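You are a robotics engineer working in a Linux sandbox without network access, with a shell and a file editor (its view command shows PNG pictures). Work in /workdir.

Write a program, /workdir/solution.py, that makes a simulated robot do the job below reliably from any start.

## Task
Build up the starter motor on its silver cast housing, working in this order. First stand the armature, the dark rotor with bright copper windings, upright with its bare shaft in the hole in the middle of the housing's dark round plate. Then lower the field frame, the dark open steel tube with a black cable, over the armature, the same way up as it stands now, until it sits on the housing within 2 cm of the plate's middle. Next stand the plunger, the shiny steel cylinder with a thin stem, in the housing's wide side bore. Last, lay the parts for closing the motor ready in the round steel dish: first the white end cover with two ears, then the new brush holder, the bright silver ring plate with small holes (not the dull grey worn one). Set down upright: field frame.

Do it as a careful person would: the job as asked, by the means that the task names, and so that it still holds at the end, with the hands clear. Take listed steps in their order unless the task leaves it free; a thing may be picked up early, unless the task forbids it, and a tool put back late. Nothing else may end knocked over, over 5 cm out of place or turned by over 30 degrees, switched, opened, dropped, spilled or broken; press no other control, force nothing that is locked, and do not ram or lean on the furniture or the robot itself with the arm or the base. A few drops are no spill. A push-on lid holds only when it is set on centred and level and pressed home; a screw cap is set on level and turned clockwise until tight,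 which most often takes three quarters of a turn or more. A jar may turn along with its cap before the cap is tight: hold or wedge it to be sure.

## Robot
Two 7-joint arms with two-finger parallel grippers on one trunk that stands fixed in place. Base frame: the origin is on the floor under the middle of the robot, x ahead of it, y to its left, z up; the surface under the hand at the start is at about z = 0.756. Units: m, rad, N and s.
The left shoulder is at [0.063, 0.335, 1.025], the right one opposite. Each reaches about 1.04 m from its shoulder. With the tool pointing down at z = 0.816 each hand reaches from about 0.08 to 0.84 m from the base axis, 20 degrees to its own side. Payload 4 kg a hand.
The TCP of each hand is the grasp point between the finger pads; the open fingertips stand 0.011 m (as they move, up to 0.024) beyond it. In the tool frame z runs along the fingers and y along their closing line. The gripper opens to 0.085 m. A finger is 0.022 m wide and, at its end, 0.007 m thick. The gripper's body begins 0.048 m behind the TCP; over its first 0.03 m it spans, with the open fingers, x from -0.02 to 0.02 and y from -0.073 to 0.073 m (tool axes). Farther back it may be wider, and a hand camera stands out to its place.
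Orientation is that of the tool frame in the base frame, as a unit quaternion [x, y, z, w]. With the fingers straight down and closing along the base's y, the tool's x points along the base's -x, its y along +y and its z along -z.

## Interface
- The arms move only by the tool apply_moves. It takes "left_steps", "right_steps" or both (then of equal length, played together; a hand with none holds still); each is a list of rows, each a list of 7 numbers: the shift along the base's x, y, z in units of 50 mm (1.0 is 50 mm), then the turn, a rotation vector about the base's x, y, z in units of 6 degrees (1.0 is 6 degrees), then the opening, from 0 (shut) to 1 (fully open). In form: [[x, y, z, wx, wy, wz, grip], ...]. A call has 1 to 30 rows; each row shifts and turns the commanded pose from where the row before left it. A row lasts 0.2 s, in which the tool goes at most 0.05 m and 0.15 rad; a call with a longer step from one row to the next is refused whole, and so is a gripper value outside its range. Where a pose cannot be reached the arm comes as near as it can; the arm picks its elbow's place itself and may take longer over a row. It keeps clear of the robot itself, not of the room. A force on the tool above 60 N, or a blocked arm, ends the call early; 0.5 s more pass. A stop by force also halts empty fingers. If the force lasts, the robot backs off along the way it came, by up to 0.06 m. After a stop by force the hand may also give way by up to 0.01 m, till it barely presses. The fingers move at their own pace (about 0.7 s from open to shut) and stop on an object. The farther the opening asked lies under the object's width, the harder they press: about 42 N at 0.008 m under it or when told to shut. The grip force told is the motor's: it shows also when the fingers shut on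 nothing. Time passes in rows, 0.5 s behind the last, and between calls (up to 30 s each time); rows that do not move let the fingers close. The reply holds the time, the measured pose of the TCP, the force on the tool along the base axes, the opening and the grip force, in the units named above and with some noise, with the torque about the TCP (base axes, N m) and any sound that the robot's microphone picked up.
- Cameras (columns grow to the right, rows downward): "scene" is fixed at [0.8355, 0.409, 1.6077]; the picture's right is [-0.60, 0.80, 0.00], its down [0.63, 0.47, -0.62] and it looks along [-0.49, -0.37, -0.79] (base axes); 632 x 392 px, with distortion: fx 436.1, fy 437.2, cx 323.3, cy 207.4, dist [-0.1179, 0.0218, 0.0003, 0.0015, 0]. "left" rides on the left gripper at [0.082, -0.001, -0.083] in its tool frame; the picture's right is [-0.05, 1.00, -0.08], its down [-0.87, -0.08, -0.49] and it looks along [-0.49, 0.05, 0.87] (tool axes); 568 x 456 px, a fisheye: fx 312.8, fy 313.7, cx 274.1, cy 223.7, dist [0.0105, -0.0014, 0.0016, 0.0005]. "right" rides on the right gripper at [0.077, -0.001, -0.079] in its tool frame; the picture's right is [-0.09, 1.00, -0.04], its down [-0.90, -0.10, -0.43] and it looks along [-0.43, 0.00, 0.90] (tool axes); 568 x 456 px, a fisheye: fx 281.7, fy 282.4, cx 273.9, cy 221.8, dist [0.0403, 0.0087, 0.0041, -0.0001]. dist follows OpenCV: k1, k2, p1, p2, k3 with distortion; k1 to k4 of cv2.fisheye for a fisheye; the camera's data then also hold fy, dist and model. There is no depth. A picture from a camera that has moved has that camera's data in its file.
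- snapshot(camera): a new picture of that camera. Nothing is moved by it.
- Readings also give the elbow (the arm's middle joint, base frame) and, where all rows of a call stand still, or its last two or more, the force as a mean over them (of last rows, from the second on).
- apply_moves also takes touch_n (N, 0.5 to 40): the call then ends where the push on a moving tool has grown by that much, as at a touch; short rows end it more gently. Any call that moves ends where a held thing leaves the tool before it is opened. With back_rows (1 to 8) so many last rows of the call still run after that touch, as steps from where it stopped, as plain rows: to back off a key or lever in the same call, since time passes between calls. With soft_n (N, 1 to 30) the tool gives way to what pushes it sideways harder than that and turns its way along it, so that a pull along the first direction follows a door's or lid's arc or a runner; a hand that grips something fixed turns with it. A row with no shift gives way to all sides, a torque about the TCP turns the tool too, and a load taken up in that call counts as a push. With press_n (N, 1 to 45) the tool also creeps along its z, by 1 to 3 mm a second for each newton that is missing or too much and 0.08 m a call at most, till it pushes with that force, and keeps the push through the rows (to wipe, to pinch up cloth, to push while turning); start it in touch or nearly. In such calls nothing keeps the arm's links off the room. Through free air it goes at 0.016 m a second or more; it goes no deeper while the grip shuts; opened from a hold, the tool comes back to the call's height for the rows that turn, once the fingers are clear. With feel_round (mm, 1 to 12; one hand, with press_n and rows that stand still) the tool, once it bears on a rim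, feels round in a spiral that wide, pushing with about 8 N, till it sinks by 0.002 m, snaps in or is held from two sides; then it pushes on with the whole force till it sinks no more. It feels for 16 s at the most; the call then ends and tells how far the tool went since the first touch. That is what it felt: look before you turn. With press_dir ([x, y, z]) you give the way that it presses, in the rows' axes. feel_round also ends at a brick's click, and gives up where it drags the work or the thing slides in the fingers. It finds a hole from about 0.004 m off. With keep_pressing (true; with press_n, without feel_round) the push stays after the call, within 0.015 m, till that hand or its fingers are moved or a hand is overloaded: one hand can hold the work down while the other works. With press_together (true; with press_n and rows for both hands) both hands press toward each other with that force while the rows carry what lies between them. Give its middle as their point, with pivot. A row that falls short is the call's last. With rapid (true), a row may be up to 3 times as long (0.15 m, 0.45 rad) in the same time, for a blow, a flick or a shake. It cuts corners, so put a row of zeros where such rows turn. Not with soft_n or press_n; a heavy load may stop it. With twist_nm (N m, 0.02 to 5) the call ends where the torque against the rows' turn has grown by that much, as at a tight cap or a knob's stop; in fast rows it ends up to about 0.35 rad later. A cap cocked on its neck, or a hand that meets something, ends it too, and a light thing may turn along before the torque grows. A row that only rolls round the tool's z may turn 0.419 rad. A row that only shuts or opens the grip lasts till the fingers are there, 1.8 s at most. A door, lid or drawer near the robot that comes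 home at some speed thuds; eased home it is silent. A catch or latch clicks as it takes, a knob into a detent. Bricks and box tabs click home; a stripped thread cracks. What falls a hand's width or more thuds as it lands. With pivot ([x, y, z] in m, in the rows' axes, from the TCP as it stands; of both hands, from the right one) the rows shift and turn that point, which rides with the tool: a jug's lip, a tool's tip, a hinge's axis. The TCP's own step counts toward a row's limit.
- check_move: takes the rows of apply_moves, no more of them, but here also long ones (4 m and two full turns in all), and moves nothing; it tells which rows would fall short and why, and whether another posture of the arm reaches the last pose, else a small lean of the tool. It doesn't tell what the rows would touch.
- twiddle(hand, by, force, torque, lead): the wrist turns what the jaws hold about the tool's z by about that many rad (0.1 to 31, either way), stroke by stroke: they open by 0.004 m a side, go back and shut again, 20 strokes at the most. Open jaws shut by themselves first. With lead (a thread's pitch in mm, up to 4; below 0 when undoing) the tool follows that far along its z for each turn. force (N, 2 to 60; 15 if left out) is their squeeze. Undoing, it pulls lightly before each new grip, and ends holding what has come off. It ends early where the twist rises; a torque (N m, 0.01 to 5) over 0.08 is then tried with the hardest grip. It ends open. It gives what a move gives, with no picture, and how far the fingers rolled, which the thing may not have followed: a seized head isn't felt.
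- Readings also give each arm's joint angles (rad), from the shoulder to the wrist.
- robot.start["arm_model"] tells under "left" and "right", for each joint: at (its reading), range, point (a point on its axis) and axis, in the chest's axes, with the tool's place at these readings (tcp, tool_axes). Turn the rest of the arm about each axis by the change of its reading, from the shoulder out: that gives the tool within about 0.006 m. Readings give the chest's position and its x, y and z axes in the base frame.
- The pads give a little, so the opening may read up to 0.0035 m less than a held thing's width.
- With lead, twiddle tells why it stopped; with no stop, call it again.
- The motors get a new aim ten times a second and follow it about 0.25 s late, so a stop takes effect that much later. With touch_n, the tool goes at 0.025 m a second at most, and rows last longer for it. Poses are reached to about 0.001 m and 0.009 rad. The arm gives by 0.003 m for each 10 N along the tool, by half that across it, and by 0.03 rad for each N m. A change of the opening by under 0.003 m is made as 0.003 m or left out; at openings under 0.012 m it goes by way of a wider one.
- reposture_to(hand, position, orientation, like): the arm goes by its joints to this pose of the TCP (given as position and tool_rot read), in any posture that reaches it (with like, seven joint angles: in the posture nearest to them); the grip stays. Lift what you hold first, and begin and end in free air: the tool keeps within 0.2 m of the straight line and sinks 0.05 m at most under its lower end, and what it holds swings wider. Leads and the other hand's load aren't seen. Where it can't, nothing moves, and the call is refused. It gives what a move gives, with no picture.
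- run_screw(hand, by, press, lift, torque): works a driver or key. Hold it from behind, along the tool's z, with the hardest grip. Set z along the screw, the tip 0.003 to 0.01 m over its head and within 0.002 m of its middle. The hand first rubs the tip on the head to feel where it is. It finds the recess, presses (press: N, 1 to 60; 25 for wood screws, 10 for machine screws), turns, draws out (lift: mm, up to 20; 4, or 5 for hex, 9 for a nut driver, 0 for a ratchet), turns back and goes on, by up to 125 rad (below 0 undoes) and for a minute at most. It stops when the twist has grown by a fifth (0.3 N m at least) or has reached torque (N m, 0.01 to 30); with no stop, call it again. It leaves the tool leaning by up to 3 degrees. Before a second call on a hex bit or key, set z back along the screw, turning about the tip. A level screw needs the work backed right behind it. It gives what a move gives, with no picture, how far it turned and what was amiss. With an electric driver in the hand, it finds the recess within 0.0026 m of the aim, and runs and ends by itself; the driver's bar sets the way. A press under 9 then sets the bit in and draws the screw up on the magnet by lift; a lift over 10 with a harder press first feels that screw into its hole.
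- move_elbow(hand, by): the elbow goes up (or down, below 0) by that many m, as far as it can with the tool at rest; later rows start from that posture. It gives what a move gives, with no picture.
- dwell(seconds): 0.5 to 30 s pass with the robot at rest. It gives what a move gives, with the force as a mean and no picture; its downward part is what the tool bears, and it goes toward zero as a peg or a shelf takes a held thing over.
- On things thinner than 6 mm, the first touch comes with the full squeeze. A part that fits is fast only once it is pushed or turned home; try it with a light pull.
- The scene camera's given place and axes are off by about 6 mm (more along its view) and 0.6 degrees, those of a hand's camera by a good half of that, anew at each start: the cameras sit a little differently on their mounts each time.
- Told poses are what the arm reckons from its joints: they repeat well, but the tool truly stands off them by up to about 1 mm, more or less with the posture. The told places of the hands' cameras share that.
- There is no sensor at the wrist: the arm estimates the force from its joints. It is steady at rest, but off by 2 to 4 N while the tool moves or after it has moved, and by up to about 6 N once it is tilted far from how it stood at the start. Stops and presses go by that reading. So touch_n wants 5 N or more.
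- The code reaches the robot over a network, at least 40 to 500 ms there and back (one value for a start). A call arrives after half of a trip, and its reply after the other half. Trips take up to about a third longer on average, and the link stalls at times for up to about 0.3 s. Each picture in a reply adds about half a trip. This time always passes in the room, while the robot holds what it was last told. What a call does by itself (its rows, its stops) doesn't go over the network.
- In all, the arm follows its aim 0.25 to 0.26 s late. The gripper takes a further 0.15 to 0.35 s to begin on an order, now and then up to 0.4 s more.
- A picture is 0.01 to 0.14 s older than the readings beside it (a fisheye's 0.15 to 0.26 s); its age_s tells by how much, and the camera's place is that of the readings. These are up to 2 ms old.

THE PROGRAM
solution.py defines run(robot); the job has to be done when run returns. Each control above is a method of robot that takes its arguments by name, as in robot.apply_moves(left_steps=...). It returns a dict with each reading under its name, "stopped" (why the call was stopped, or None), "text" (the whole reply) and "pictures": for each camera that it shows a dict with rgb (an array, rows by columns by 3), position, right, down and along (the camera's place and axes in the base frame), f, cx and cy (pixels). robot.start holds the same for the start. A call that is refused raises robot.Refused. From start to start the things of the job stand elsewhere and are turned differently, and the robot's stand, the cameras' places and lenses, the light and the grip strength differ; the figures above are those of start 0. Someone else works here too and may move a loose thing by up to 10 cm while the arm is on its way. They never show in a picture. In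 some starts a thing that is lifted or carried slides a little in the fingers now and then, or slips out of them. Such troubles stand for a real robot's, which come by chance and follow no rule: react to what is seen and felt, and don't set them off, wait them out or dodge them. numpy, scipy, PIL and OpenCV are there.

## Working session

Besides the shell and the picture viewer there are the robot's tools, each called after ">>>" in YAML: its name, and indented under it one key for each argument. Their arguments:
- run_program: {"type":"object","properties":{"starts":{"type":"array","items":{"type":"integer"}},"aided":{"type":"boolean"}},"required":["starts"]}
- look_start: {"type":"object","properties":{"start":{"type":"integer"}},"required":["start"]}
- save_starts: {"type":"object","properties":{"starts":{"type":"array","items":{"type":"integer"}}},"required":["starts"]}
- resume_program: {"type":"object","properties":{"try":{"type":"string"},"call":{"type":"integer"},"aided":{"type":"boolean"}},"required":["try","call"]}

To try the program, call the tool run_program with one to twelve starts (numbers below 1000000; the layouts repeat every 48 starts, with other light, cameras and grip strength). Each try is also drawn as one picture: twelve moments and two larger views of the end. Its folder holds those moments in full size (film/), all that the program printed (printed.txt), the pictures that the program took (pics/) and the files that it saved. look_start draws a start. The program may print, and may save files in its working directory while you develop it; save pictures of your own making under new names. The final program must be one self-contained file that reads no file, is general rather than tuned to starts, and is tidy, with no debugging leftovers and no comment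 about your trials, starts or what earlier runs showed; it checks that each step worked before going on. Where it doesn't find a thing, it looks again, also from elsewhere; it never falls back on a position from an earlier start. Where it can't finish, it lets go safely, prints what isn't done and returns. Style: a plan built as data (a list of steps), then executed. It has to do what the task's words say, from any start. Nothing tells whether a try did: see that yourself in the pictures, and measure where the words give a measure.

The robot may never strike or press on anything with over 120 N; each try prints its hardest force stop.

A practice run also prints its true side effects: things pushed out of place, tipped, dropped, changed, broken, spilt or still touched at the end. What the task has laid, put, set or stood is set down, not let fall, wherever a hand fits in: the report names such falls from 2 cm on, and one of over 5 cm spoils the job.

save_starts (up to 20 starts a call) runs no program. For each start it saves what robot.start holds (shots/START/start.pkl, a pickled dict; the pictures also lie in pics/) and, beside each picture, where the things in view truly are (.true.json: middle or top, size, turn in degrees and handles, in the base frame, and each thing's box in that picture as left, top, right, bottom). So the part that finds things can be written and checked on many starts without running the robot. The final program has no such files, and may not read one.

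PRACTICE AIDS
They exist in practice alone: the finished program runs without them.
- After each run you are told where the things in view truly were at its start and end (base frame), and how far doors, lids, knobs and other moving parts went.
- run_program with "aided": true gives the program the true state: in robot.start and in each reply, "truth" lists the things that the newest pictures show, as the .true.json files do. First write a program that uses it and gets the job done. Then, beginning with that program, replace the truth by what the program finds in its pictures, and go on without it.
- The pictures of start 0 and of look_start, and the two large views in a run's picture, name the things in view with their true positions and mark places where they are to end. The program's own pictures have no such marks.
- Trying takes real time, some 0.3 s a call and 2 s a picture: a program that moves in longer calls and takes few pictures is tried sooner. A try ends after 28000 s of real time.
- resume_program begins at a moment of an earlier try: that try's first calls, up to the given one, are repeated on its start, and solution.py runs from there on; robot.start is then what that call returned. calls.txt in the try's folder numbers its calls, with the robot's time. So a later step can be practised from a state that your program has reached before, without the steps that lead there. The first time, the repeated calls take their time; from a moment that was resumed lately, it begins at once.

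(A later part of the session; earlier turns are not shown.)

```bash
cd /workdir/dev; cat p2_vision.py
```

```text
# ---------------------------------------------------------------- the parts' shapes

@dataclass(frozen=True, eq=False)
class Shape:
    """A round part, in mm along its own axis from its foot.

    rims: circles that show as edges (radius, height, tone)
    walls: cylinders whose outline shows (radius, from, to, tone)
    solids: cylinders that make up its bulk (radius, from, to, radius of the hollow)
    marks: the circles by which the standing part is spotted (radius, height, tone)
    flank: the cylinder by which the lying part is spotted (radius, from, to, tone)
    lugs: what stands out on its own x axis (radius, height, tone, number round the part, degrees wide)
    tint: a circle whose colour tells it from its like (radius, height, weights of red, green and blue)
    lumps: balls that cover what is not round (x, y, z, radius)
    vivid: by what share more of its outline has to show than of other parts' before it counts as seen
    weight: in N, where it matters to the arm
    flips: whether it can rest on its flat top
    Tone is 1 where the inside is lighter than the outside, -1 where it is darker, else 0.
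    """
    name: str
    rims: tuple = ()
    walls: tuple = ()
    solids: tuple = ()
    marks: tuple = ()
    flank: tuple = ()
    lugs: tuple = ()
    tint: tuple = ()
    lumps: tuple = ()
    vivid: float = 0
    weight: float = 0
    flips: bool = False

    @property
    def radius(self):
        return max(solid[0] for solid in self.solids) * MM

    @property
    def height(self):
        return max(solid[2] for solid in self.solids) * MM

    @property
    def faces(self):
        """Its poses on a level surface: on its foot and, if it flips, on its top."""
        return [Pose(0 * UP)] + ([Pose(self.height * UP, attitude(0))] if self.flips else [])


PLATE = Shape("housing",
              rims=((7, 82.3, -1), (39.9, 81.6, -1), (31, 86.1, -1), (54.9, 67.6, -1), (60.5, 67, 1)),
              solids=((39, 60, 81.5, 0), (60, 0, 65, 0)),
              marks=((7.3, 82, -1), (40, 79, -1), (60.3, 67, 1)))
BORE = Shape("side bore",
             rims=((19.2, 75.2, -1), (31.5, 75.2, 1)),
             solids=((31.5, 0, 75, 19.2),),
             marks=((19.5, 75, -1), (31.5, 75, 1)))
HOUSING = (PLATE, BORE)
BORE_FROM_PLATE = 115 * MM
ARMATURE = Shape("armature",
                 rims=((8.2, 209, 1), (9.9, 209, -1), (28.9, 146.2, 1), (28.5, 72.8, -1)),
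                 walls=((28.3, 74, 145, -1), (15, 175, 195, 0), (13, 202, 208, 0), (6.9, 2, 42, 0)),
                 solids=((6.75, 0, 44, 0), (15.5, 44, 52, 0), (24, 52, 72, 0), (28.5, 72, 147, 0),
                         (26, 147, 168, 0), (15, 168, 196, 0), (13, 201, 209, 0)),
                 marks=((28.5, 75, -1), (28.5, 105, -1), (28.5, 135, -1)),
                 flank=(28, 55, 145, -1),
                 tint=(5, 180, 0.6, -0.3, -0.3),
                 weight=11)
SHAFT = Shape("armature's shaft",
              walls=((6.8, 1, 4, 0), (6.8, 5, 8, 0), (6.8, 9, 14, 0), (6.8, 15, 24, 0), (6.8, 25, 42, 0)),
              solids=ARMATURE.solids)
FRAME = Shape("field frame",
              rims=((35, 135.1, -1), (38.1, 134.7, 0), (38.5, 1.5, -1), (30.5, 28, 1)),
              walls=((38.6, 4, 130, -1),),
              solids=((38.5, 1, 135, 35), (36, 28, 90, 30.5)),
              marks=((35, 135, -1), (38.5, 100, -1), (38.5, 30, -1)),
              flank=(38.5, 3, 133, -1),
              lugs=(52, 120, -1, 1, 9),
              lumps=((42, 0, 120, 10), (50, 0, 120, 13), (55, -8, 100, 8), (56, -14, 75, 8), (59, -18, 50, 8),
                     (68, -21, 23, 8), (88, -23, 9, 8), (108, -24, 5, 8), (125, -25, 5, 8)),
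              weight=16.5)
PLUNGER = Shape("plunger",
                rims=((11.3, 35, 0), (11.3, 76, 0)),
                walls=((11.3, 37, 74, 0), (2.5, 1, 18, 0), (5.8, 21, 33, -1), (3.6, 78, 89, 0), (8, 91, 99, 0)),
                solids=((2.5, 0, 35, 0), (11.3, 35, 76, 0), (3, 76, 100, 0)),
                flank=(11.3, 37, 74, 1))
COVER = Shape("end cover",
              rims=((17.1, 37.2, 0), (41.3, 22.5, 1), (42.4, 0.3, 1), (37.9, 0, -1)),
              walls=((42, 2, 20, 1),),
              solids=((41.5, 0, 22.5, 0), (17.5, 22, 37.5, 0)),
              marks=((41.5, 22, 1), (42, 8, 1)),
              lugs=(50, 16, 1, 2, 21),
              lumps=((48, 0, 15, 7), (-48, 0, 15, 7)),
              flips=True)
HOLDER = Shape("brush holder",
               rims=((37.6, 18.5, 0), (18.3, 18.5, 0)),
               solids=((37.5, 16.5, 18.5, 18.3), (31, 0, 16.5, 21)),
               marks=((37.5, 18.5, 1), (18.2, 18.5, -1)),
               lugs=(27, 0, 1, 4, 21),
               tint=(28, 18.5, 0.3, 0.3, 0.3),
               vivid=0.15,
               flips=True)
DISH = Shape("dish",
             rims=((74.8, 41.8, 0), (64, 13.5, 0)),
             solids=((64, 0, 13.5, 0), (75, 25, 41.8, 70)),
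             marks=((74, 41.5, 0), (64, 13.5, 0)))
TIN = Shape("grease tin",
            rims=((54.5, 89, 1), (49, 89, -1)),
            walls=((51.5, 5, 80, -1),),
            solids=((52.5, 0, 89, 0),),
            marks=((54, 88, 1), (49, 88, -1), (53, 40, -1), (53, 15, -1)))
SHAPES = (PLATE, BORE, FRAME, ARMATURE, COVER, HOLDER, DISH, TIN, PLUNGER)


# ---------------------------------------------------------------- finding the parts

STANDING = (0.02, 0.02, 1e-5, 1e-5, 1e-5, 1e-5)
SIDEWAYS = (1e-5, 0.005, 1e-5, 1e-5, 1e-5, 1e-5)
LYING = (0.02, 0.02, 1e-5, 1e-5, 1e-5, 0.3)
LEVEL = (0.02, 0.02, 0.02, 1e-5, 1e-5, 1e-5)
LOOSE = (0.005, 0.005, 0.002, 0.08, 0.08, 0.02)
PINCHED = (0.005, 0.0015, 0.005, 0.01, 0.05, 0.01)
SURE, LIKELY, FAINT = 0.55, 0.44, 0.3


def hidden(shape, pose, points, eye):
    """Which points the part at this pose hides from the eye."""
    inward = pose.inverse()
    start = inward(points) / MM
    way = inward(eye) / MM - start
    radius, low, high, hollow = (np.array(shape.solids) + [-0.7, 0.7, -0.7, 0.7]).T[:, :, None]
    crossings = np.sort([(low - start[:, 2]) / way[:, 2], (high - start[:, 2]) / way[:, 2]], 0).clip(0, 1)
    nearest = np.clip(-np.sum(start[:, :2] * way[:, :2], 1) / np.sum(way[:, :2] ** 2, 1), *crossings)
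    off_axis = np.linalg.norm(start[:, :2] + np.array([*crossings, nearest])[..., None] * way[:, :2], axis=-1)
    return np.any((crossings[1] > crossings[0]) & (off_axis.min(0) < radius) & (off_axis.max(0) > hollow), 0)


def distances(shape, pose, points):
    """How far the points are from the bulk of the part at this pose."""
    x, y, z = pose.inverse()(points).T
    radius, low, high, hollow = np.array(shape.solids).T[:, :, None] * MM
    return np.hypot(np.hypot(x, y) - np.hypot(x, y).clip(hollow, radius), z - z.clip(low, high)).min(0)


def overlaps(shape, pose, others):
    """Whether the part at this pose would be inside one of the other things."""
    radius, low, high, hollow = max(shape.solids)
    ring = (radius + hollow) / 2 * heading(np.arange(0, 360, 40))
    cores = [pose((ring + (low + share * (high - low)) * UP) * MM) for share in (0.3, 0.5)]
    return any(np.mean(distances(*thing, core) == 0) > 0.3 for thing in others for core in cores)


def outline(shape, pose, eye):
    """Points on the part's edges as the eye sees them, with each edge's run, outside and tone."""
    pieces = []
    for radius, height, tone in shape.rims:
        outside = heading(np.linspace(0, 360, int(12 + 1.3 * radius), endpoint=False))
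        pieces.append((outside * radius + height * UP, np.cross(UP, outside), outside, tone))
    local = pose.inverse()(eye) / MM
    for radius, low, high, tone in shape.walls:
        if length(local[:2]) > 1.3 * radius:
            heights = np.linspace(low, high, int(3 + (high - low) / 3))[:, None]
            for side in (1, -1):
                outside = heading(bearing(local) + side * np.degrees(np.arccos(radius / length(local[:2]))))
                pieces.append((outside * radius + heights * UP, UP, outside, tone))
    points, run, outside, tone = np.concatenate([np.broadcast_arrays(*piece) for piece in pieces], 1)
    return pose(points * MM), run @ pose.axes.T, outside @ pose.axes.T, tone[:, 0]


def in_sight(points, view, things):
    shown = sample(view.clear, view.project(points)[None])[0] > 0.99
    for shape, pose in things:
        shown &= ~hidden(shape, pose, points, view.pose.at)
    return shown


def edges(shape, pose, view, span, others):
    """For the outline's points in sight: the way to the edge found, its strength, and how they move."""
    points, run, outside, tone = outline(shape, pose, view.pose.at)
    shown = in_sight(points, view, [(shape, pose), *others])
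    if not shown.any():
        return []
    points, run, outside, tone = (a[shown] for a in (points, run, outside, tone))
    pixel = view.project(points)
    flow = (view.project(points[:, None] + 1e-4 * np.eye(3)) - pixel[:, None]) / 1e-4
    grain = np.maximum(view.focal[0] * 0.6 * MM / np.linalg.norm(points - view.pose.at, axis=1), 1)[:, None]
    tangent = unit(np.einsum("ni,nij->nj", run, flow))
    normal = tangent[:, ::-1] * [1, -1]
    normal *= np.where(np.einsum("ni,nij,nj->n", outside, flow, normal) < 0, -1, 1)[:, None]
    steps = np.arange(-span - 1, span + 1.01, 0.5)
    line = pixel[:, None] + steps[:, None] * (grain * normal)[:, None]
    profile = np.mean([sample(view.tone, line + aside * tangent[:, None]) for aside in (-1.2, 0, 1.2)], 0)
    fall = profile[:, :-2] - profile[:, 2:]
    strength = np.where(tone[:, None] == 0, np.sqrt(np.mean(fall ** 2, 2)), tone[:, None] * fall.mean(2))
    before, here, after = strength[:, :-2], strength[:, 1:-1], strength[:, 2:]
    peaks = np.where((here >= before) & (here >= after), here, 0)
    best = np.arange(len(points)), np.argmax(peaks * np.exp(-(steps[2:-2] / span) ** 2), 1)
    bend = np.minimum(before[best] - 2 * here[best] + after[best], -1e-6)
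    offset = steps[2:-2][best[1]] + np.clip(0.25 * (before[best] - after[best]) / bend, -0.25, 0.25)
    by_shift = np.einsum("nij,nj->ni", flow, normal) / grain
    by_turn = np.cross(points - pose.along(shape.height / 2), by_shift)
    return np.column_stack([offset, peaks[best], by_shift, by_turn])


def fit(shape, pose, views, freedom, others=(), axes=np.eye(3)):
    """Draws the part's pose onto its edges; also tells what share of its outline is borne out.

    freedom holds how far it may shift along the given axes (m) and turn about them (rad).
    """
    both = block_diag(axes, axes)
    stiffness, moved, share = both / np.square(freedom) @ both.T, np.zeros(6), 0.0
    for span in (6, 4, 3, 2, 2):
        found = np.array([row for view in views for row in edges(shape, pose, view, span, others)])
        if len(found) < 20:
            return pose, 0.0
        offset, sure, slope = found[:, 0], np.clip(found[:, 1] / 0.03, 0, 1) ** 2, found[:, 2:]
        step = np.zeros(6)
        for limit in np.array([1, 0.6, 0.4, 0.3]) * span:
            weight = sure / (1 + ((offset - slope @ step) / limit) ** 2) ** 2
            step = np.linalg.solve(slope.T * weight @ slope + stiffness, slope.T * weight @ offset - stiffness @ moved)
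        middle = Pose(pose.along(shape.height / 2))
        pose, moved = middle @ small_motion(step) @ middle.inverse() @ pose, moved + step
        share = float(np.sum(sure * (np.abs(offset - slope @ step) < 1.2)) / (len(found) + 5))
    return pose, share


def on_bench(pose):
    """The freedom of a part that rests on the bench in this pose."""
    return STANDING if abs(pose.z[2]) > 0.7 else LYING


def leanings(pose, pivot, angles):
    """The pose, and the pose leant by each of the angles: to all sides or, if it lies, end over end."""
    axes = heading(np.arange(0, 360, 45)) if on_bench(pose) is STANDING else np.outer((1, -1), pose.axes[:, 1])
    return [pose] + [pose.turned(turn(axis, angle), pivot) for angle in angles for axis in axes]


def tones(points, views, things, colour=(1, 1, 1)):
    """How much of the colour the points have in each view; masked where they are out of sight."""
    return np.ma.array([sample(view.tone, view.project(points)[None])[0] @ colour for view in views],
                       mask=[~in_sight(points, view, things) for view in views])


def tinge(shape, pose, views, others):
    """How much of its tint the part would have at this pose."""
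    radius, height, *colour = shape.tint
    seen = tones(pose((radius * heading(np.arange(0, 360, 10)) + height * UP) * MM), views, others, colour)
    return np.median(seen.compressed()) if seen.count() else -np.inf


def face_cable(shape, pose, views, others):
    """The lying pose, turned end for end and about its own axis till its lumps lie on a thin dark line."""
    poses = [pose @ end @ Pose(0 * UP, turn(UP, spin))
             for end in (Pose(0 * UP), Pose(shape.height * UP, attitude(0))) for spin in range(0, 360, 6)]
    points, likeness = np.vstack([turned.balls(shape.lumps)[:, :3] for turned in poses]), 0
    for view in views:
        lines = ndimage.maximum_filter(ndimage.black_tophat(view.tone.mean(2), 11), 7).clip(0, 0.3) - 0.15
        likeness += sample(lines, view.project(points)[None])[0] * in_sight(points, view, [(shape, pose), *others])
    return poses[np.argmax(likeness.reshape(len(poses), -1).sum(1))]


def face_lugs(shape, pose, views, others):
    """The pose turned about its own axis till its x points at a lug."""
    if shape.flank and on_bench(pose) is LYING:
        return face_cable(shape, pose, views, others)
    radius, height, tone, number, width = shape.lugs
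    angles = np.arange(0, 360, 3)
    seen = tone * tones(pose((radius * heading(angles) + height * UP) * MM), views, [(shape, pose), *others])
    likeness = np.array([np.percentile(column.compressed(), 10) if column.count() > 1 else seen.data.min()
                         for column in seen.T])
    likeness = ndimage.uniform_filter1d(likeness.reshape(number, -1).mean(0), width // 3, mode="wrap")
    return Pose(pose.at, pose.axes @ turn(UP, angles[np.argmax(likeness)]))


def find_pail(views, bench):
    """The middle and the radius of the blue pail's rim: the cone that best covers what the views show blue."""
    sightings, levels = [], np.linspace(0, 1, 6)[:, None]
    for view in views:
        cells = 12 * np.argwhere(view.clear[::12, ::12])
        rays = view.rays(cells[:, ::-1]) @ view.pose.axes.T
        slope = rays[:, :2] / np.minimum(rays[:, 2:], -0.01)
        foot = view.pose.at[:2] + slope * (bench - view.pose.at[2])
        sightings.append(np.vstack([foot.T, slope.T, view.tone[tuple(cells.T)] @ [-1, 0, 1] > 0.45]))
    x, y, slope_x, slope_y, blue = np.hstack(sightings)

    def misfit(pail):
        z, radius = 1.84 * pail[2] * levels, pail[2] * (0.73 + 0.27 * levels)
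        outside = np.min(np.hypot(x + slope_x * z - pail[0], y + slope_y * z - pail[1]) - radius, 0)
        return np.mean(np.abs(np.clip(0.5 - outside / 0.008, 0, 1) - blue)) + 3 * (pail[2] - 0.13) ** 2

    return brute(misfit, np.s_[0.35:0.8:0.06, 0.5:0.9:0.06, 0.125:0.14:0.01])


class Chart:
    """What some views show on level planes over a patch of the bench."""

    CELL = 0.002

    def __init__(self, views, low, high):
        self.views = views
        self.grid = np.stack(np.mgrid[low[0]:high[0]:self.CELL, low[1]:high[1]:self.CELL], -1)

    def slopes(self, z):
        """Edges on the plane at height z, where two views show it, as complex directions: with sign, and without."""
        points = np.dstack([self.grid, np.full(self.grid.shape[:2], z)])
        signed, unsigned, seen = 0, 0, 0.3
        for view in self.views:
            pixels = view.project(points)
            slope = np.gradient(cv2.GaussianBlur(sample(view.tone.mean(2), pixels), (0, 0), 0.7))
            slope = slope[0] + 1j * slope[1]
            slope /= np.abs(slope) + 0.04
            shown = cv2.erode(sample(view.clear, pixels), np.ones((5, 5)))
            signed, unsigned, seen = signed + shown * slope, unsigned + shown * slope ** 2, seen + shown
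        return np.array([signed, unsigned]) * (seen > 2) / seen

    def match(self, slopes, offsets, outside, tone):
        """How well edges at these offsets from each cell, facing these ways, are borne out."""
        facing = outside[:, 0] + 1j * outside[:, 1]
        chart, wanted = (slopes[0], -tone * facing) if tone else (slopes[1], facing ** 2)
        cells = np.round(offsets[:, :2] / self.CELL).astype(int)
        half = np.abs(cells).max()
        kernel = np.zeros((2 * half + 1,) * 2, complex)
        np.add.at(kernel, tuple((cells + half).T), wanted / len(wanted))
        return correlate(chart, kernel, "same", "fft").real

    def peaks(self, score, count):
        cells = np.argwhere(ndimage.maximum_filter(score, 15) == score)
        return [tuple(cell) for cell in cells[np.argsort(-score[tuple(cells.T)])[:count]]]

    def standing(self, shape, level, count=4):
        """Likely poses of a part that rests on one of its faces."""
        outside, poses = heading(np.arange(0, 360, 2)), []
        for face in shape.faces:
            score = sum(self.match(self.slopes(level + face.along(z * MM)[2]), outside * radius * MM, outside, tone)
                        for radius, z, tone in shape.marks)
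            poses += [face.shifted(np.append(self.grid[cell], level)) for cell in self.peaks(score, count)]
        return poses

    def lying(self, shape, level, count=4):
        """Likely poses of a part that lies on its side, either way round, with its x downward."""
        slopes = self.slopes(level + shape.radius)
        radius, low, high, tone = shape.flank
        half, spread = (high - low) / 2 + 2, np.linspace(-1, 1, 30)[:, None]
        angles, scores = np.arange(0, 180, 7.5), []
        for way in heading(angles):
            across = np.cross(UP, way)
            sides = [(s * across * radius + spread * way * half, s * across) for s in (1, -1)]
            sides += [(s * way * half + spread * across * radius, s * way) for s in (1, -1)]
            offsets, outside = np.concatenate([np.broadcast_arrays(*side) for side in sides], 1)
            scores.append(self.match(slopes, offsets * MM, outside, tone))
        poses = []
        for cell, flip in product(self.peaks(np.max(scores, 0), count), (0, 180)):
            axes = turn(UP, angles[np.argmax([s[cell] for s in scores])] + flip) @ turn([0, 1, 0], 90)
            middle = Pose(np.append(self.grid[cell], level + shape.radius), axes)
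            poses.append(Pose(middle.along(-(low + high) / 2 * MM), axes))
        return poses

    def propped(self, shape, level):
        """Likely poses of a part that has come to rest on or against something."""
        poses = self.lying if shape.flank else self.standing
        return [leant for above in (0.014, 0.035) for pose in poses(shape, level + above, 2)
                for leant in leanings(pose, pose.along(shape.height / 2), (15, 30))]
```

```bash
cd /workdir/dev; cat p3_arms.py
```

```text
# ---------------------------------------------------------------- arms

def fingertip_reach(width):
    """How far the fingertips stand beyond the TCP at this opening."""
    return 0.024 - 0.013 * (width / Hand.OPEN) ** 2.5


def gripper_bodies(width):
    """Corners of the gripper's convex pieces in the tool frame, at this opening."""
    half, tip = width / 2, fingertip_reach(width)
    finger = list(product((-0.013, 0.013), (half - 0.002, half + 0.012), (tip - 0.04, tip + 0.002)))
    knuckle = list(product((-0.015, 0.015), (half, half + 0.029), (tip - 0.06, tip - 0.039)))
    link = [(x, y, z) for x in (-0.02, 0.02)
            for y, z in ((half, tip - 0.041), (half + 0.014, tip - 0.04), (0.004, -0.085), (0.076, -0.085))]
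    palm = list(product((-0.034, 0.034), (-0.04, 0.04), (-0.09, -0.068)))
    return [np.array(piece) * [1, side, 1] for piece in (finger, knuckle, link, palm) for side in (1, -1)]


def hand_balls(width):
    """Balls (mm, tool frame) that cover the gripper at this opening, its camera and the wrist."""
    half, tip = width / 2 / MM, fingertip_reach(width) / MM
    finger = [(7, half + 4, tip - 4, 4), (5, half + 6, tip - 20, 7), (7, half + 12, tip - 46, 13)]
    return ([(sx * x, sy * y, z, r) for x, y, z, r in finger for sx in (1, -1) for sy in (1, -1)]
            + [(0, side * (0.6 * half + 28), -62, 21) for side in (1, -1)]
            + [(0, 0, -108, 43), (0, 0, -160, 47), (0, 0, -210, 47), (0, 0, -260, 50),
               (80, 0, -88, 25), (60, 0, -125, 30), (60, 0, -180, 48)])


class Hand:
    """One arm with its gripper, its camera and the part that it holds."""

    OPEN = 0.085
    ROW_TIME = 0.2

    def __init__(self, robot, side, readings):
        self.robot, self.side, self.readings = robot, side, readings
        chest = Pose(np.array(readings["chest position"]), np.array(readings["chest axes"]).T)
        model = readings["arm_model"][side]
        joints = chest([*model["point"][1::2], model["tcp"]])
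        self.shoulder, self.links = joints[0], np.linalg.norm(np.diff(joints, axis=0), axis=1)
        self.sign = np.sign(self.shoulder[1])
        self.home = Pose(self.shoulder + [0.33, 0.2 * self.sign, 0.11], attitude(0))
        self.mount = self.pose.inverse() @ View(readings["pictures"][side], side).told
        self.correction = Pose(np.zeros(3))
        self.opening = self.OPEN
        self.other = None  # the other hand
        self.part = None  # the shape that it holds
        self.grip = None  # how it took that part
        self.source = None  # where that part was before
        self.hold = None  # that part's pose in the tool frame
        self.claims = []  # tool poses that the other hand has to leave room for

    def read(self, name):
        return np.array(self.readings[f"{self.side}_{name}"], float)

    @property
    def pose(self):
        return Pose(self.read("position"), Rotation.from_quat(self.read("tool_rot")).as_matrix())

    @property
    def width(self):
        return max(float(self.read("gripper_width")), 0.0)

    @property
    def holds(self):
        return bool(self.part) and self.width > self.opening + 0.002

    @property
    def load(self):
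        """The pose of the part that it holds."""
        return self.pose @ self.hold

    @property
    def at_home(self):
        return length(self.pose.at - self.home.at) < 0.02

    def look(self):
        picture = self.robot.snapshot(camera=self.side)["pictures"][self.side]
        view = View(picture, self.side, self.correction)
        for corners in gripper_bodies(self.width):
            view.blank(self.pose(corners))
        view.blank_balls(self.other.balls())
        return view

    def aiming(self, target, axes, distance):
        """The tool pose at which the camera has target in the middle of its picture."""
        return Pose(target - axes @ self.mount.along(distance), axes)

    def joints(self, pose):
        """Where the elbow, held high, and the wrist are with the tool at this pose."""
        upper, fore, hand = self.links
        wrist = pose.along(-hand)
        span, way = length(wrist - self.shoulder), unit(wrist - self.shoulder)
        ahead = (span ** 2 + upper ** 2 - fore ** 2) / (2 * span)
        above = np.sqrt(max(upper ** 2 - ahead ** 2, 1e-4))
        return self.shoulder + ahead * way + above * unit(UP - way[2] * way), wrist

    def balls(self, pose=None, width=None):
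        """Balls that cover the whole arm: as it stands, or with the tool at this pose and opening."""
        elbow, wrist = self.joints(pose) if pose else (self.read("elbow"), self.pose.along(-self.links[2]))
        arm = [*np.linspace(wrist, elbow, 4), *np.linspace(elbow, self.shoulder, 5)[1:], self.shoulder - 0.1 * UP]
        return np.vstack([(pose or self.pose).balls(hand_balls(width or self.width)), [(*at, 0.062) for at in arm]])

    def strain(self, pose, weight=0):
        """How near to their limits (1) the stretch, the wrist's bend and twist and the shoulder's torque are."""
        elbow, wrist = self.joints(pose)
        forearm, reach = wrist - elbow, wrist - self.shoulder
        twist = angle_between(np.cross(reach, UP), swing(pose.z, forearm) @ pose.axes[:, 1])
        levers = (np.array([elbow, wrist, pose.at]) - self.shoulder) @ heading(bearing(reach))
        torque = levers @ [19.5, 19.5, 10.8 + weight]
        return np.abs([length(reach) - 0.495, angle_between(forearm, pose.z), twist, torque]) / [0.23, 114, 165, 35.5]

    def coordinates(self, pose):
        """Position, lean and yaw, such that going straight between two keeps the wrist in range."""
        lean = swing(-UP, pose.z)
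        outward = bearing(pose.along(-0.15) - self.shoulder)
        yaw = outward + wrap(bearing((lean.T @ pose.axes)[:, 0]) - outward)
        return np.concatenate([pose.at, Rotation.from_matrix(lean).as_rotvec(degrees=True), [yaw]])

    def between(self, start, goal, step, turn_step, eased=False):
        """Poses on the way to goal, at most step (m) and turn_step (degrees) apart."""
        first = self.coordinates(start)
        way = self.coordinates(goal) - first
        count = max(length(way[:3]) / step, length(way[3:]) / turn_step)
        paces = np.ones(max(int(np.ceil(count)), 1))
        if eased and count > 0.4:
            paces = np.concatenate([[0.5], paces[1:], [0.5]])
        return [Pose(c[:3], Rotation.from_rotvec(c[3:6], degrees=True).as_matrix() @ attitude(c[6]))
                for c in first + np.outer(np.cumsum(paces) / paces.sum(), way)]

    def rows(self, goals, step, turn_step, eased):
        rows, last = [], self.pose
        for goal in goals:
            for here in self.between(last, goal, step, turn_step, eased):
                spin = Rotation.from_matrix(here.axes @ last.axes.T).as_rotvec(degrees=True)
                rows.append([*((here.at - last.at) / 0.05).tolist(), *(spin / 6).tolist(), self.opening / self.OPEN])
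                last = here
        return rows

    def still(self, count):
        return [[0.0] * 6 + [self.opening / self.OPEN]] * count

    def play(self, rows, **options):
        """Runs the rows; gives why they were stopped, if they were."""
        for first in range(0, len(rows), 30):
            try:
                reply = self.robot.apply_moves(**{f"{self.side}_steps": rows[first:first + 30]}, **options)
            except self.robot.Refused as refusal:
                raise Trouble(f"a move was refused: {refusal}") from refusal
            self.readings.update(reply)
            if self.part and not self.holds and np.any(np.array(rows)[:, :6]):
                raise Trouble(f"the {self.part.name} has slipped from the fingers")
            if reply["stopped"]:
                return reply["stopped"]
        return None

    def reaches(self, *goals):
        step = 0.04
        while len(rows := self.rows(goals, step, 300 * step, eased=False)) > 30:
            step *= 1.3
        try:
            reply = self.robot.check_move(**{f"{self.side}_steps": rows})
        except self.robot.Refused:
            return False
        return f"{self.side} hand would fall short" not in reply

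    def go(self, *goals, speed=0.2):
        """Moves through free air and makes sure of arriving."""
        for way in (goals, goals[-1:], goals[-1:]):
            rows = self.rows(way, speed * self.ROW_TIME, min(8.0, 3.0 + 25 * speed), eased=True)
            if stopped := self.play(rows + self.still(2)):
                raise Trouble(stopped)
            if self.pose.near(goals[-1], 0.005, 4):
                return
            if not self.pose.near(goals[-1], 0.025, 45):
                break
        raise Trouble(f"the {self.side} arm fell short of its aim")

    def feel(self, goal, force, speed=0.02):
        """Moves slowly till something pushes back with that force; tells whether something did."""
        return bool(self.play(self.rows([goal], speed * self.ROW_TIME, 1.0, eased=False), touch_n=force))

    def spiral(self, size):
        """Presses down lightly and feels round, up to size (mm) to the sides, till the load sinks."""
        self.play(self.still(3), press_n=8, press_dir=[0, 0, -1], feel_round=size)

    def unwind(self):
        """Brings the arm home in its plain posture, by its joints, if it is not there or they have wandered."""
        outward = np.radians(bearing(self.home.at - self.shoulder))
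        plain = np.array([-outward, 0.15, 0, 1.4, 0, 1.6, outward])
        if not self.at_home:
            self.play(self.rows([self.pose.at_height(self.home.at[2])], 0.02, 8, eased=True) + self.still(2))
        if self.pose.at[2] < self.home.at[2] - 0.06:
            raise Trouble(f"the {self.side} arm does not come clear")
        if not self.at_home or np.abs(self.read("joint angles") - plain).max() > 0.6:
            with suppress(self.robot.Refused):
                self.readings.update(self.robot.reposture_to(
                    hand=self.side, position=self.home.at.tolist(), like=plain.tolist(),
                    orientation=Rotation.from_matrix(self.home.axes).as_quat().tolist()))

    def set_opening(self, width, rows=4):
        self.opening = float(np.clip(width, 0.0, self.OPEN))
        self.play(self.still(rows))

    def close_on(self, shape):
        """Shuts the fingers, the last bit gently, and makes sure that they have the part by the grip meant."""
        self.set_opening((self.grip.width + 6) * MM)
        self.set_opening((self.grip.width - 15) * MM)
        if not self.grip.fits(self.width):
            raise Trouble(f"the fingers did not close on the {shape.name}")


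# ---------------------------------------------------------------- the bench and what is on it

WORK_AREA = (0.28, -0.72), (1.0, 0.68)


class Scene:
    """The bench and the things of the job, as they were last seen."""

    CLUTTER_HEIGHT = 0.27

    def __init__(self, hands):
        self.hands = hands
        self.bench = 0.756
        self.places = {}
        self.missed = {}  # where the things that have gone missing were before
        self.seats = {}  # what the parts that are in place rest in
        self.pail = np.zeros(3)  # x, y and radius
        self.free = np.zeros(2)  # the stretch of y that the job takes up; clutter may stand beyond it

    def others(self, *shapes):
        """All things but these, resting or held, with their poses."""
        loads = {hand.part: hand.load for hand in self.hands if hand.part}
        return [(shape, pose) for shape, pose in {**self.places, **loads}.items() if shape not in shapes]

    def note(self, shape, pose):
        """Notes where the thing is; what rests in it has come along."""
        before = self.missed.pop(shape, self.places.get(shape))
        for part, seat in self.seats.items():
            if seat is shape and part in self.places:
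                self.places[part] = self.places[part].shifted(pose.at - before.at)
        self.places[shape] = pose
        self.free = np.array([min(self.free[0], pose.at[1] - 0.14), max(self.free[1], pose.at[1] + 0.14)])

    def forget(self, *shapes):
        self.missed.update({shape: self.places.pop(shape) for shape in shapes if shape in self.places})

    def settle(self, shape, views, resting=(), loose=(), least=SURE):
        """Notes the part at the best of the poses, on the bench or anyhow, if the views bear it out."""
        others, found = self.others(shape), []
        for start, freedom in [*((pose, on_bench(pose)) for pose in resting), *((pose, LOOSE) for pose in loose)]:
            pose, share = fit(shape, start, views, freedom, others)
            doubt = 0.16 if freedom is LOOSE else 0.0
            if share > least + shape.vivid + doubt / 4 and not overlaps(shape, pose, others):
                found.append((pose, share - doubt + (tinge(shape, pose, views, others) if shape.tint else 0)))
        pose, score = max(found, key=lambda item: item[1], default=(None, 0))
        if score > 0:
            self.note(shape, face_lugs(shape, pose, views, others) if shape.lugs and resting else pose)
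        return score > 0

    def anchor(self, views, shape):
        """Shifts each view so that it shows this thing just where it is noted."""
        for view in views:
            seen, share = fit(shape, self.places[shape], [view], STANDING, [*self.others(shape), *self.missed.items()])
            if share > SURE:
                view.pose = view.pose.shifted(self.places[shape].at - seen.at)

    def spot(self, shape, chart, loose=()):
        """Looks for the part all over the chart, with loose also there and propped up; notes it if it is found."""
        poses = chart.standing(shape, self.bench) if shape.marks else []
        poses += chart.lying(shape, self.bench) if shape.flank else []
        if shape is BORE and PLATE in self.places:
            poses = [p for p in poses if abs(length(p.at - self.places[PLATE].at) - BORE_FROM_PLATE) < 0.01]
        propped = chart.propped(shape, self.bench) if loose else []
        return self.settle(shape, chart.views, poses, [*loose, *propped])

    def spot_pushed(self, fallen, chart):
        """Looks anew for the things next to a fallen part that are no longer where they were noted."""
        for shape, pose in self.others(fallen, *self.seats):
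            gap = distances(fallen, self.places[fallen], [pose.along(shape.height / 2)])[0] - shape.radius
            if gap < 0.02 and fit(shape, pose, chart.views, on_bench(pose), self.others(shape))[1] < FAINT:
                self.spot(shape, chart)

    def gaps(self, hand, balls, skip=()):
        """How far each ball is from the bench, the parts, the pail, the other arm and where unknown things may stand.

        That is to both sides of the job, and anywhere while a thing is missing.
        """
        points, (x, y, z), other = balls[:, :3], balls[:, :3].T, hand.other
        arms = [other.balls(pose) + [0, 0, 0, 0.02] for pose in (None, *other.claims)]
        lumps = np.vstack([pose.balls(shape.lumps) for shape, pose in self.places.items()] + arms)
        inside = np.zeros_like(y) if self.missed else np.minimum(y - self.free[0], self.free[1] - y)
        above = z - self.bench - self.CLUTTER_HEIGHT
        unknown = np.max([inside, WORK_AREA[0][0] - x, above, balls[:, 3] + 0.008], 0)
        pail = np.maximum(np.hypot(x - self.pail[0], y - self.pail[1]) - self.pail[2] - 0.008, above)
        gaps = [z - self.bench, (cdist(points, lumps[:, :3]) - lumps[:, 3]).min(1), pail, unknown]
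        gaps += [distances(shape, pose, points) for shape, pose in self.places.items() if shape not in skip]
        return np.min(gaps, 0) - balls[:, 3]

    def free_spot(self, hand):
        """The clearest of the places on the bench that both hands reach."""
        spots = np.array(list(product((0.48, 0.42), np.linspace(0.15, -0.15, 7), [self.bench + 0.1], [0])))
        return spots[np.argmax(self.gaps(hand, spots)), :3] - 0.1 * UP

    def cost(self, hand, pose, width, skip=(), weight=0):
        """How awkward this tool pose is; infinite where it is out of reach or runs into anything but skip."""
        strain = hand.strain(pose, weight)
        if strain.max() > 1:
            return np.inf
        balls = hand.balls(pose, width)
        gaps = self.gaps(hand, balls, skip)
        if gaps.min() < -0.005:
            return np.inf
        effort = np.sum(0.3 * strain ** 2 + 2 * strain ** 8) + 30 * max(strain[3] - 0.94, 0)
        return effort + np.sum(np.maximum(1 - gaps / balls[:, 3], 0) ** 2) + 20 * (gaps.min() < 0)

    def room(self, hand, pose):
        """The least gap round the arm and its load at this pose; below 0 where it is out of reach."""
        if hand.strain(pose).max() > 1.03:
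            return -1.0
        balls = [hand.balls(pose, max(hand.opening, hand.width))]
        if hand.part:
            rims = [(*point[:2], z, 10) for radius, *ends in hand.part.solids for z in ends
                    for point in radius * heading(np.arange(0, 360, 45))]
            balls.append((pose @ hand.hold).balls([*rims, *hand.part.lumps]))
        return self.gaps(hand, np.vstack(balls)).min()

    def route(self, hand, goal, least=0.005):
        """The lowest way to goal that keeps the arm and its load well clear of everything."""
        start, routes = hand.pose, []
        for z in np.arange(min(start.at[2], goal.at[2], self.bench + 0.4), self.bench + 0.52, 0.025):
            ends = [pose.at_height(max(z, pose.at[2])) for pose in (start, goal)]
            routes.append((min(self.room(hand, pose) for pose in hand.between(*ends, 0.02, 8)), [*ends, goal]))
            if routes[-1][0] > 0.02:
                break
        room, route = max(routes, key=lambda item: item[0])
        return route if room > least else None
```

```bash
cd /workdir/dev; sed -n 1,300p p4_job.py
```

```text
# ---------------------------------------------------------------- the plan

ALL_ROUND = tuple(range(0, 360, 15))


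@dataclass(frozen=True)
class Grip:
    """A way to take a part, in mm and degrees.

    The fingers cross the part's axis at height, where it is width across, and reach depth beyond it.
    They lean from its axis by pitch and may come from any of the sides round it; cost ranks the grips.
    With swing, a toppled part is raised by its end, and the pitch changes by that much as it swings upright.
    With aside, the fingers pinch the wall of a part that lies upside down, that far from its axis.
    """
    height: float
    width: float
    depth: float
    pitch: float = 0
    sides: tuple = ALL_ROUND
    cost: float = 0
    swing: float = 0
    aside: float = 0

    @property
    def opening(self):
        return min((self.width + (16 if self.swing else 28)) * MM, Hand.OPEN)

    def fits(self, width):
        return abs(width / MM - self.width) < 4

    def tool(self, side, share=1):
        """The tool's pose in the part's frame, after that share of the swing."""
        crossing = Pose(self.height * MM * UP, attitude(side, self.pitch + share * self.swing))
        return crossing @ Pose(np.array([0, self.aside * MM, self.depth * MM - fingertip_reach(self.width * MM)]))

    def path(self, side, place, bench):
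        """The tool's poses over the part at this place, on it and, with swing, on the arc that raises it."""
        hinge, rise, sink = np.cross(place.z, UP), angle_between(place.z, UP), place.at[2] - bench - 0.004
        arc = [Pose(place.at - share * sink * UP, turn(hinge, share * rise) @ place.axes)
               @ self.tool((1 - share) * side, share) for share in np.linspace(0, 1, 10 if self.swing else 1)]
        closing = arc[0].axes[:, 1]
        return [arc[0].shifted(HOVER - HOVER @ closing * closing), *arc]


@dataclass(frozen=True)
class Step:
    """One part to be brought to its seat, in mm and degrees.

    level, aside, tip: its foot's height above the bench, its distance from the seat's axis and its lean at rest
    spins, either_face: how it may be turned about its own axis there, and whether it may lie upside down
    stroke: from how far above that it is lowered
    proud: how far above its rest it may stop; else it feels round by spiral, or is lifted and shifted by nudge
    slack, play: how far it may be off and lean once it is let go
    close_fit: whether the other hand has to watch
    pilot: the piece of it that has to find a hole first
    fork: the thing from which two prongs come that it has to be balanced between
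    snag: the thing that may stand on its cable
    """
    words: str
    part: Shape
    seat: Shape
    grips: tuple
    level: float
    stroke: float
    proud: float
    nudge: float
    slack: float
    play: float
    aside: float = 0
    tip: float = 0
    spins: tuple = ALL_ROUND
    either_face: bool = False
    spiral: float = 0
    close_fit: bool = False
    pilot: Shape = None
    fork: Shape = None
    snag: Shape = None

    def postures(self):
        """The ways in which the part may be turned at its goal, as poses in that goal's frame."""
        faces = self.part.faces if self.either_face else self.part.faces[:1]
        return [face @ Pose(0 * UP, turn(UP, spin)) for face in faces for spin in self.spins]

    def goal(self, places, posture):
        seat = places[self.seat].at
        across = Pose(seat, turn(UP, bearing(places[self.fork].at - seat) if self.fork else -60))
        return across @ Pose(np.array([self.aside, 0, self.level]) * MM, turn([0, 1, 0], self.tip)) @ posture

    def goal_near(self, places, pose):
        """The goal with the part turned as little as can be from this pose."""
        goal = max((self.goal(places, posture) for posture in self.postures()), key=lambda goal: goal.z @ pose.z)
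        return Pose(goal.at, swing(pose.z, goal.z) @ pose.axes)

    def error(self, places):
        """How far the part is off its goal, as a multiple of what is allowed."""
        pose = places[self.part]
        goal = self.goal_near(places, pose)
        return max(length(pose.at - goal.at) / MM / self.slack, angle_between(pose.z, goal.z) / self.play)


PLAN = [
    Step("stand the armature in the hole of the housing's plate", ARMATURE, PLATE,
         grips=(Grip(184, 31.6, 10), Grip(185, 31.6, 7, -25, cost=2),
                Grip(118, 57, 14, -55, cost=3), Grip(118, 57, 14, -75, cost=3),
                *(Grip(height, 31.6, 12, pitch, tuple(range(-45, 46, 15)), cost, swing=-30 - pitch)
                  for height, pitch, cost in ((184, -65, 4), (184, -88, 4.5), (186, -110, 5.5)))),
         level=40, stroke=48, proud=4.5, nudge=0.6, slack=12, play=6, close_fit=True, pilot=SHAFT),
    Step("lower the field frame over the armature", FRAME, PLATE,
         grips=(Grip(105, 77, 10, -48, (*range(-50, 51, 10), *range(160, 201, 10))),
                Grip(116, 77, 10, -33, (*range(-40, 41, 10), *range(140, 221, 10)), cost=1),
                Grip(76, 77, 12, -75, cost=6), Grip(76, 77, 12, -90, cost=7)),
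         level=82, stroke=180, proud=3, nudge=1, slack=15, play=8, spiral=4, close_fit=True, snag=COVER),
    Step("stand the plunger in the side bore", PLUNGER, BORE,
         grips=tuple(Grip(71, 22.6, depth, way * pitch, (0, 180), cost=0.5 * (way > 0))
                     for depth, pitch in ((1.4, 45), (3, 55), (4.6, 65), (6.2, 75)) for way in (-1, 1)),
         level=18.5, stroke=68, proud=4, nudge=1, slack=8, play=8, spins=(0, 180), close_fit=True, fork=PLATE),
    Step("lay the end cover in the dish", COVER, DISH,
         grips=(Grip(31, 36, 6, 0, (0, 90, 180, 270)),
                Grip(33, 36, 2.5, -20, cost=1), Grip(33, 36, 1.5, -35, cost=1.5),
                *(Grip(0, 6, 14, pitch, (*range(-45, 46, 15), *range(135, 226, 15)), cost, aside=aside)
                  for pitch, cost in ((180, 0), (160, 2)) for aside in (-40, 40))),
         level=14, stroke=45, proud=6, nudge=3, slack=12, play=8, aside=-21,
         spins=(75, 90, 105, 255, 270, 285)),
    Step("lay the new brush holder in the dish", HOLDER, DISH,
         grips=(Grip(17, 73.5, 13), Grip(17, 73.5, 9, -25, cost=2), Grip(7, 73.5, 7, 180, (0, 90, 180, 270))),
         level=36, stroke=45, proud=12, nudge=3, slack=18, play=28, aside=22, tip=32, either_face=True),
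]

SURVEY = [(0.42, 0.20, 1.08, 140, 0), (0.58, 0.06, 1.06, 90, -25), (0.66, 0.15, 1.18, 10, -35),
          (0.50, 0.15, 1.06, 10, 0), (0.58, 0.42, 1.08, -10, -25), (0.50, 0.45, 1.09, -70, 5),
          (0.45, 0.30, 1.07, -130, 10)]
HOVER = 0.065 * UP
HEADROOM = 25  # mm, for a part that slides or swings in the fingers while it is carried
NUDGES = [size * heading(137.5 * count) for count, size in enumerate((0, 1, 1, 1, 1.5, 1.5, 2, 2))]
ATTEMPTS = 10


# ---------------------------------------------------------------- doing it

class Job:
    """Carries out the steps with both hands."""

    def __init__(self, robot):
        readings = dict(robot.start)
        self.hands = left, right = Hand(robot, "left", readings), Hand(robot, "right", readings)
        left.other, right.other = right, left
        self.scene = Scene(self.hands)
        self.let_go = 0.0  # the height at which the fingers last parted with something
        self.tried = []  # tool poses at which the fingers have gone for a part before

    def travel(self, hand, goal, onward=(), least=0.005):
        """Takes the hand to goal, if a way is free and it can go onward from there; tells whether it did."""
        route = self.scene.route(hand, goal, least)
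        if not route or not hand.reaches(*route, *onward):
            return False
        hand.go(*route, speed=0.1 if hand.part else 0.22)
        return True

    def withdraw(self, *hands):
        for hand in sorted(hands, key=lambda hand: -hand.pose.at[2]):
            if not hand.at_home:
                self.travel(hand, hand.home, least=-0.015)
                hand.unwind()

    # Looking

    def survey(self):
        """Looks the bench over with both hands, calibrates their cameras and finds the things."""
        scene, views = self.scene, []
        for hand in self.hands:
            self.withdraw(hand.other)
            for x, y, z, yaw, pitch in SURVEY:
                hand.go(Pose(np.array([x, hand.sign * y, z]), attitude(-hand.sign * yaw, pitch)), speed=0.24)
                views.append(hand.look())
        offsets, points = adjust_bundle(views)
        for view, offset in zip(views, offsets):
            view.pose = view.told @ small_motion(offset)
        for hand in self.hands:
            hand.correction = small_motion(offsets[[view.side == hand.side for view in views]].mean(0))
        heights = points[np.abs(points[:, 2] - np.median(points[:, 2])) < 0.004, 2]
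        scene.bench = np.median(heights)
        scene.pail = find_pail(views, scene.bench)
        chart = Chart(views, *WORK_AREA)
        for shape in SHAPES:
            scene.spot(shape, chart)
        levels = [fit(shape, pose, views, LEVEL, scene.others(shape))[0].at[2]
                  for shape, pose in scene.places.items() if pose.z[2] > 0.9]
        lift = np.median([scene.bench, *levels]) - scene.bench
        scene.bench += lift
        for shape, pose in scene.others():
            scene.note(shape, fit(shape, pose.shifted(lift * UP), views, on_bench(pose), scene.others(shape))[0])

    def watch(self, hand, target, ways, taken=()):
        """Brings the camera, if it can, to see target well: along one of the level ways, unlike the views taken."""
        options, patch = [], target + 0.02 * heading(np.arange(0, 360, 60))
        for yaw, pitch, distance in product(range(0, 360, 30), (-85, -70, -55, -40, 0, 20), (0.26, 0.32, 0.4, 0.5)):
            pose = hand.aiming(target, attitude(yaw, pitch), distance)
            cost = self.scene.cost(hand, pose, Hand.OPEN)
            if cost < np.inf and pose.at[2] > self.scene.bench + 0.17 and self.scene.room(hand, pose) > 0.025:
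                camera = pose @ hand.mount
                blocked = np.any([hidden(*thing, patch, camera.at) for thing in self.scene.places.items()], 0)
                askew = min(length(camera.z - unit(way - UP)) for way in ways)
                cost += sum(5 for view in taken if length(view.pose.at - camera.at) < 0.12)
                options.append((cost + 8 * distance + 4 * askew ** 2 + 4 * blocked.mean(), pose))
        hand.opening = Hand.OPEN
        for _, pose in sorted(options, key=lambda option: option[0])[:12]:
            if self.travel(hand, pose):
                return

    def search(self, shape, loose=()):
        """Looks for a missing thing: where it was last, then all over the bench, then once more from elsewhere."""
        scene, free = self.scene, [hand for hand in self.hands if not hand.part]
        last = scene.missed[shape].along(shape.height / 2)[:2] if shape in scene.missed else np.mean(WORK_AREA, 0)
        patches = sorted(product((0.42, 0.68, 0.9), np.linspace(-0.81, 0.54, 6)), key=lambda at: length(at - last))
        for middle in np.vstack([np.add([last, *patches], aside) for aside in ((0, 0), (0.03, 0.09))]):
            hand, views = min(free, key=lambda hand: length(hand.shoulder[:2] - middle)), []
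            self.withdraw(*(other for other in free if other is not hand))
            for way in heading(bearing(hand.shoulder[:2] - middle) + np.array([-90, 0, 90])):
                self.watch(hand, np.append(middle, scene.bench + 0.05), [0.6 * way], views)
                views.append(hand.look())
            if TIN in scene.places:  # a falling part may have pushed it
                scene.settle(TIN, views, [scene.places[TIN].shifted(0.01 * nudge) for nudge in NUDGES])
            chart = Chart(views, middle - 0.24, middle + 0.24)
            if scene.spot(shape, chart, loose):
                scene.spot_pushed(shape, chart)
                return
        raise Impasse(f"the {shape.name} is nowhere to be seen")

    def confirm(self, shape, views):
        """Makes sure that the thing is still where it was noted, and notes its place more exactly."""
        before = self.scene.places[shape]
        pose, share = fit(shape, before, views, on_bench(before), self.scene.others(shape))
        if share < (FAINT if on_bench(before) is LYING else LIKELY):
            self.scene.forget(*(HOUSING if shape in HOUSING else [shape]))
            raise Trouble(f"the {shape.name} is not where it was")
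        self.scene.note(shape, pose)

    def views_of(self, shape):
        """New views from the hands that are at work, brought in line with where this thing is noted."""
        views = [hand.look() for hand in self.hands if not hand.at_home]
        self.scene.anchor(views, shape)
        return views

    def measure_hold(self, hand, views):
        """Finds how the part sits in the fingers now: it may have slid or swung between them."""
        tool, part, found = hand.pose, hand.load, []
        closing = tool.axes[:, 1]
        swings = np.unique(np.clip(np.degrees(0.012 / hand.part.height) * np.arange(-6, 7), -30, 30))
        for creep in np.outer((0, 0.005, -0.005, 0.01, -0.01), np.cross(closing, UP)):
            for slide, angle in product((0, 0.006, 0.012, 0.018), swings):
                start = part.turned(turn(closing, angle), tool.at).shifted(creep - slide * UP)
                pose, share = fit(hand.part, start, views, PINCHED, self.scene.others(hand.part), tool.axes)
                found.append((share - 4 * length(pose.at - part.at), pose))
            share, pose = max(found, key=lambda item: item[0])
            if share > SURE:
                break
        if share > LIKELY:
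            hand.hold = tool.inverse() @ pose

    def seatings(self, step):
        """The poses that the part may have taken in its seat."""
        goal = step.goal_near(self.scene.places, self.scene.missed.get(step.part, Pose(0 * UP)))
        shifts = [] if step.close_fit else 0.007 * heading(np.arange(0, 360, 60))
        poses = leanings(goal, goal.along(step.part.height / 4), (7, 14))
        return [pose.shifted(shift) for pose in poses for shift in (0, *shifts)]

    # Choosing

    def placings(self, step, hand, hold, opening):
        """The postures in which the hand can bring the part, held so, to its seat; the best first."""
        scene, options = self.scene, []
        later = [scene.places[shape].along(shape.height / 2)[:2] for other in PLAN[PLAN.index(step) + 1:]
                 for shape in (other.part, other.seat) if shape in scene.places and shape is not step.seat]
        skip = (step.part,) if step.close_fit else (step.part, step.seat)
        for posture in step.postures():
            goal = step.goal(scene.places, posture)
            tool = goal @ hold.inverse()
            cost = scene.cost(hand, tool, opening, skip, 0.75 * step.part.weight)
            if cost < np.inf and hand.strain(tool.shifted((step.stroke + HEADROOM) * MM * UP)).max() < 1:
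                cost += 12 * tool.axes[2, 1] ** 2
                if later and step.part.lumps:
                    overhang = cdist(later, goal.balls(step.part.lumps)[:, :2]).min(1)
                    cost += 12 * np.sum(np.maximum(1 - overhang / 0.13, 0) ** 2)
                options.append((cost, posture))
        return sorted(options, key=lambda option: option[0])

    def grips(self, step):
        """Hand, grip, side and posture at the seat, for all ways to do the step; the best first."""
        scene, place, options = self.scene, self.scene.places[step.part], []
        toppled = on_bench(place) is LYING and place.at[2] < scene.bench + 1.3 * step.part.radius
        for hand, grip in product(self.hands, (grip for grip in step.grips if toppled or not grip.swing)):
            for side in grip.sides:
                hover, *path = grip.path(side, place, scene.bench)
                cost = max(scene.cost(hand, pose, grip.opening, (step.part,), step.part.weight) for pose in path)
                cost += sum(2 * pose.near(path[0], 0.025, angle) for pose in self.tried for angle in (12, 45))
                if cost < np.inf and hand.strain(hover).max() < 1:
                    hold = grip.tool(side).inverse()
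                    placings = [(0, None)] if grip.aside else self.placings(step, hand, hold, grip.opening)
```

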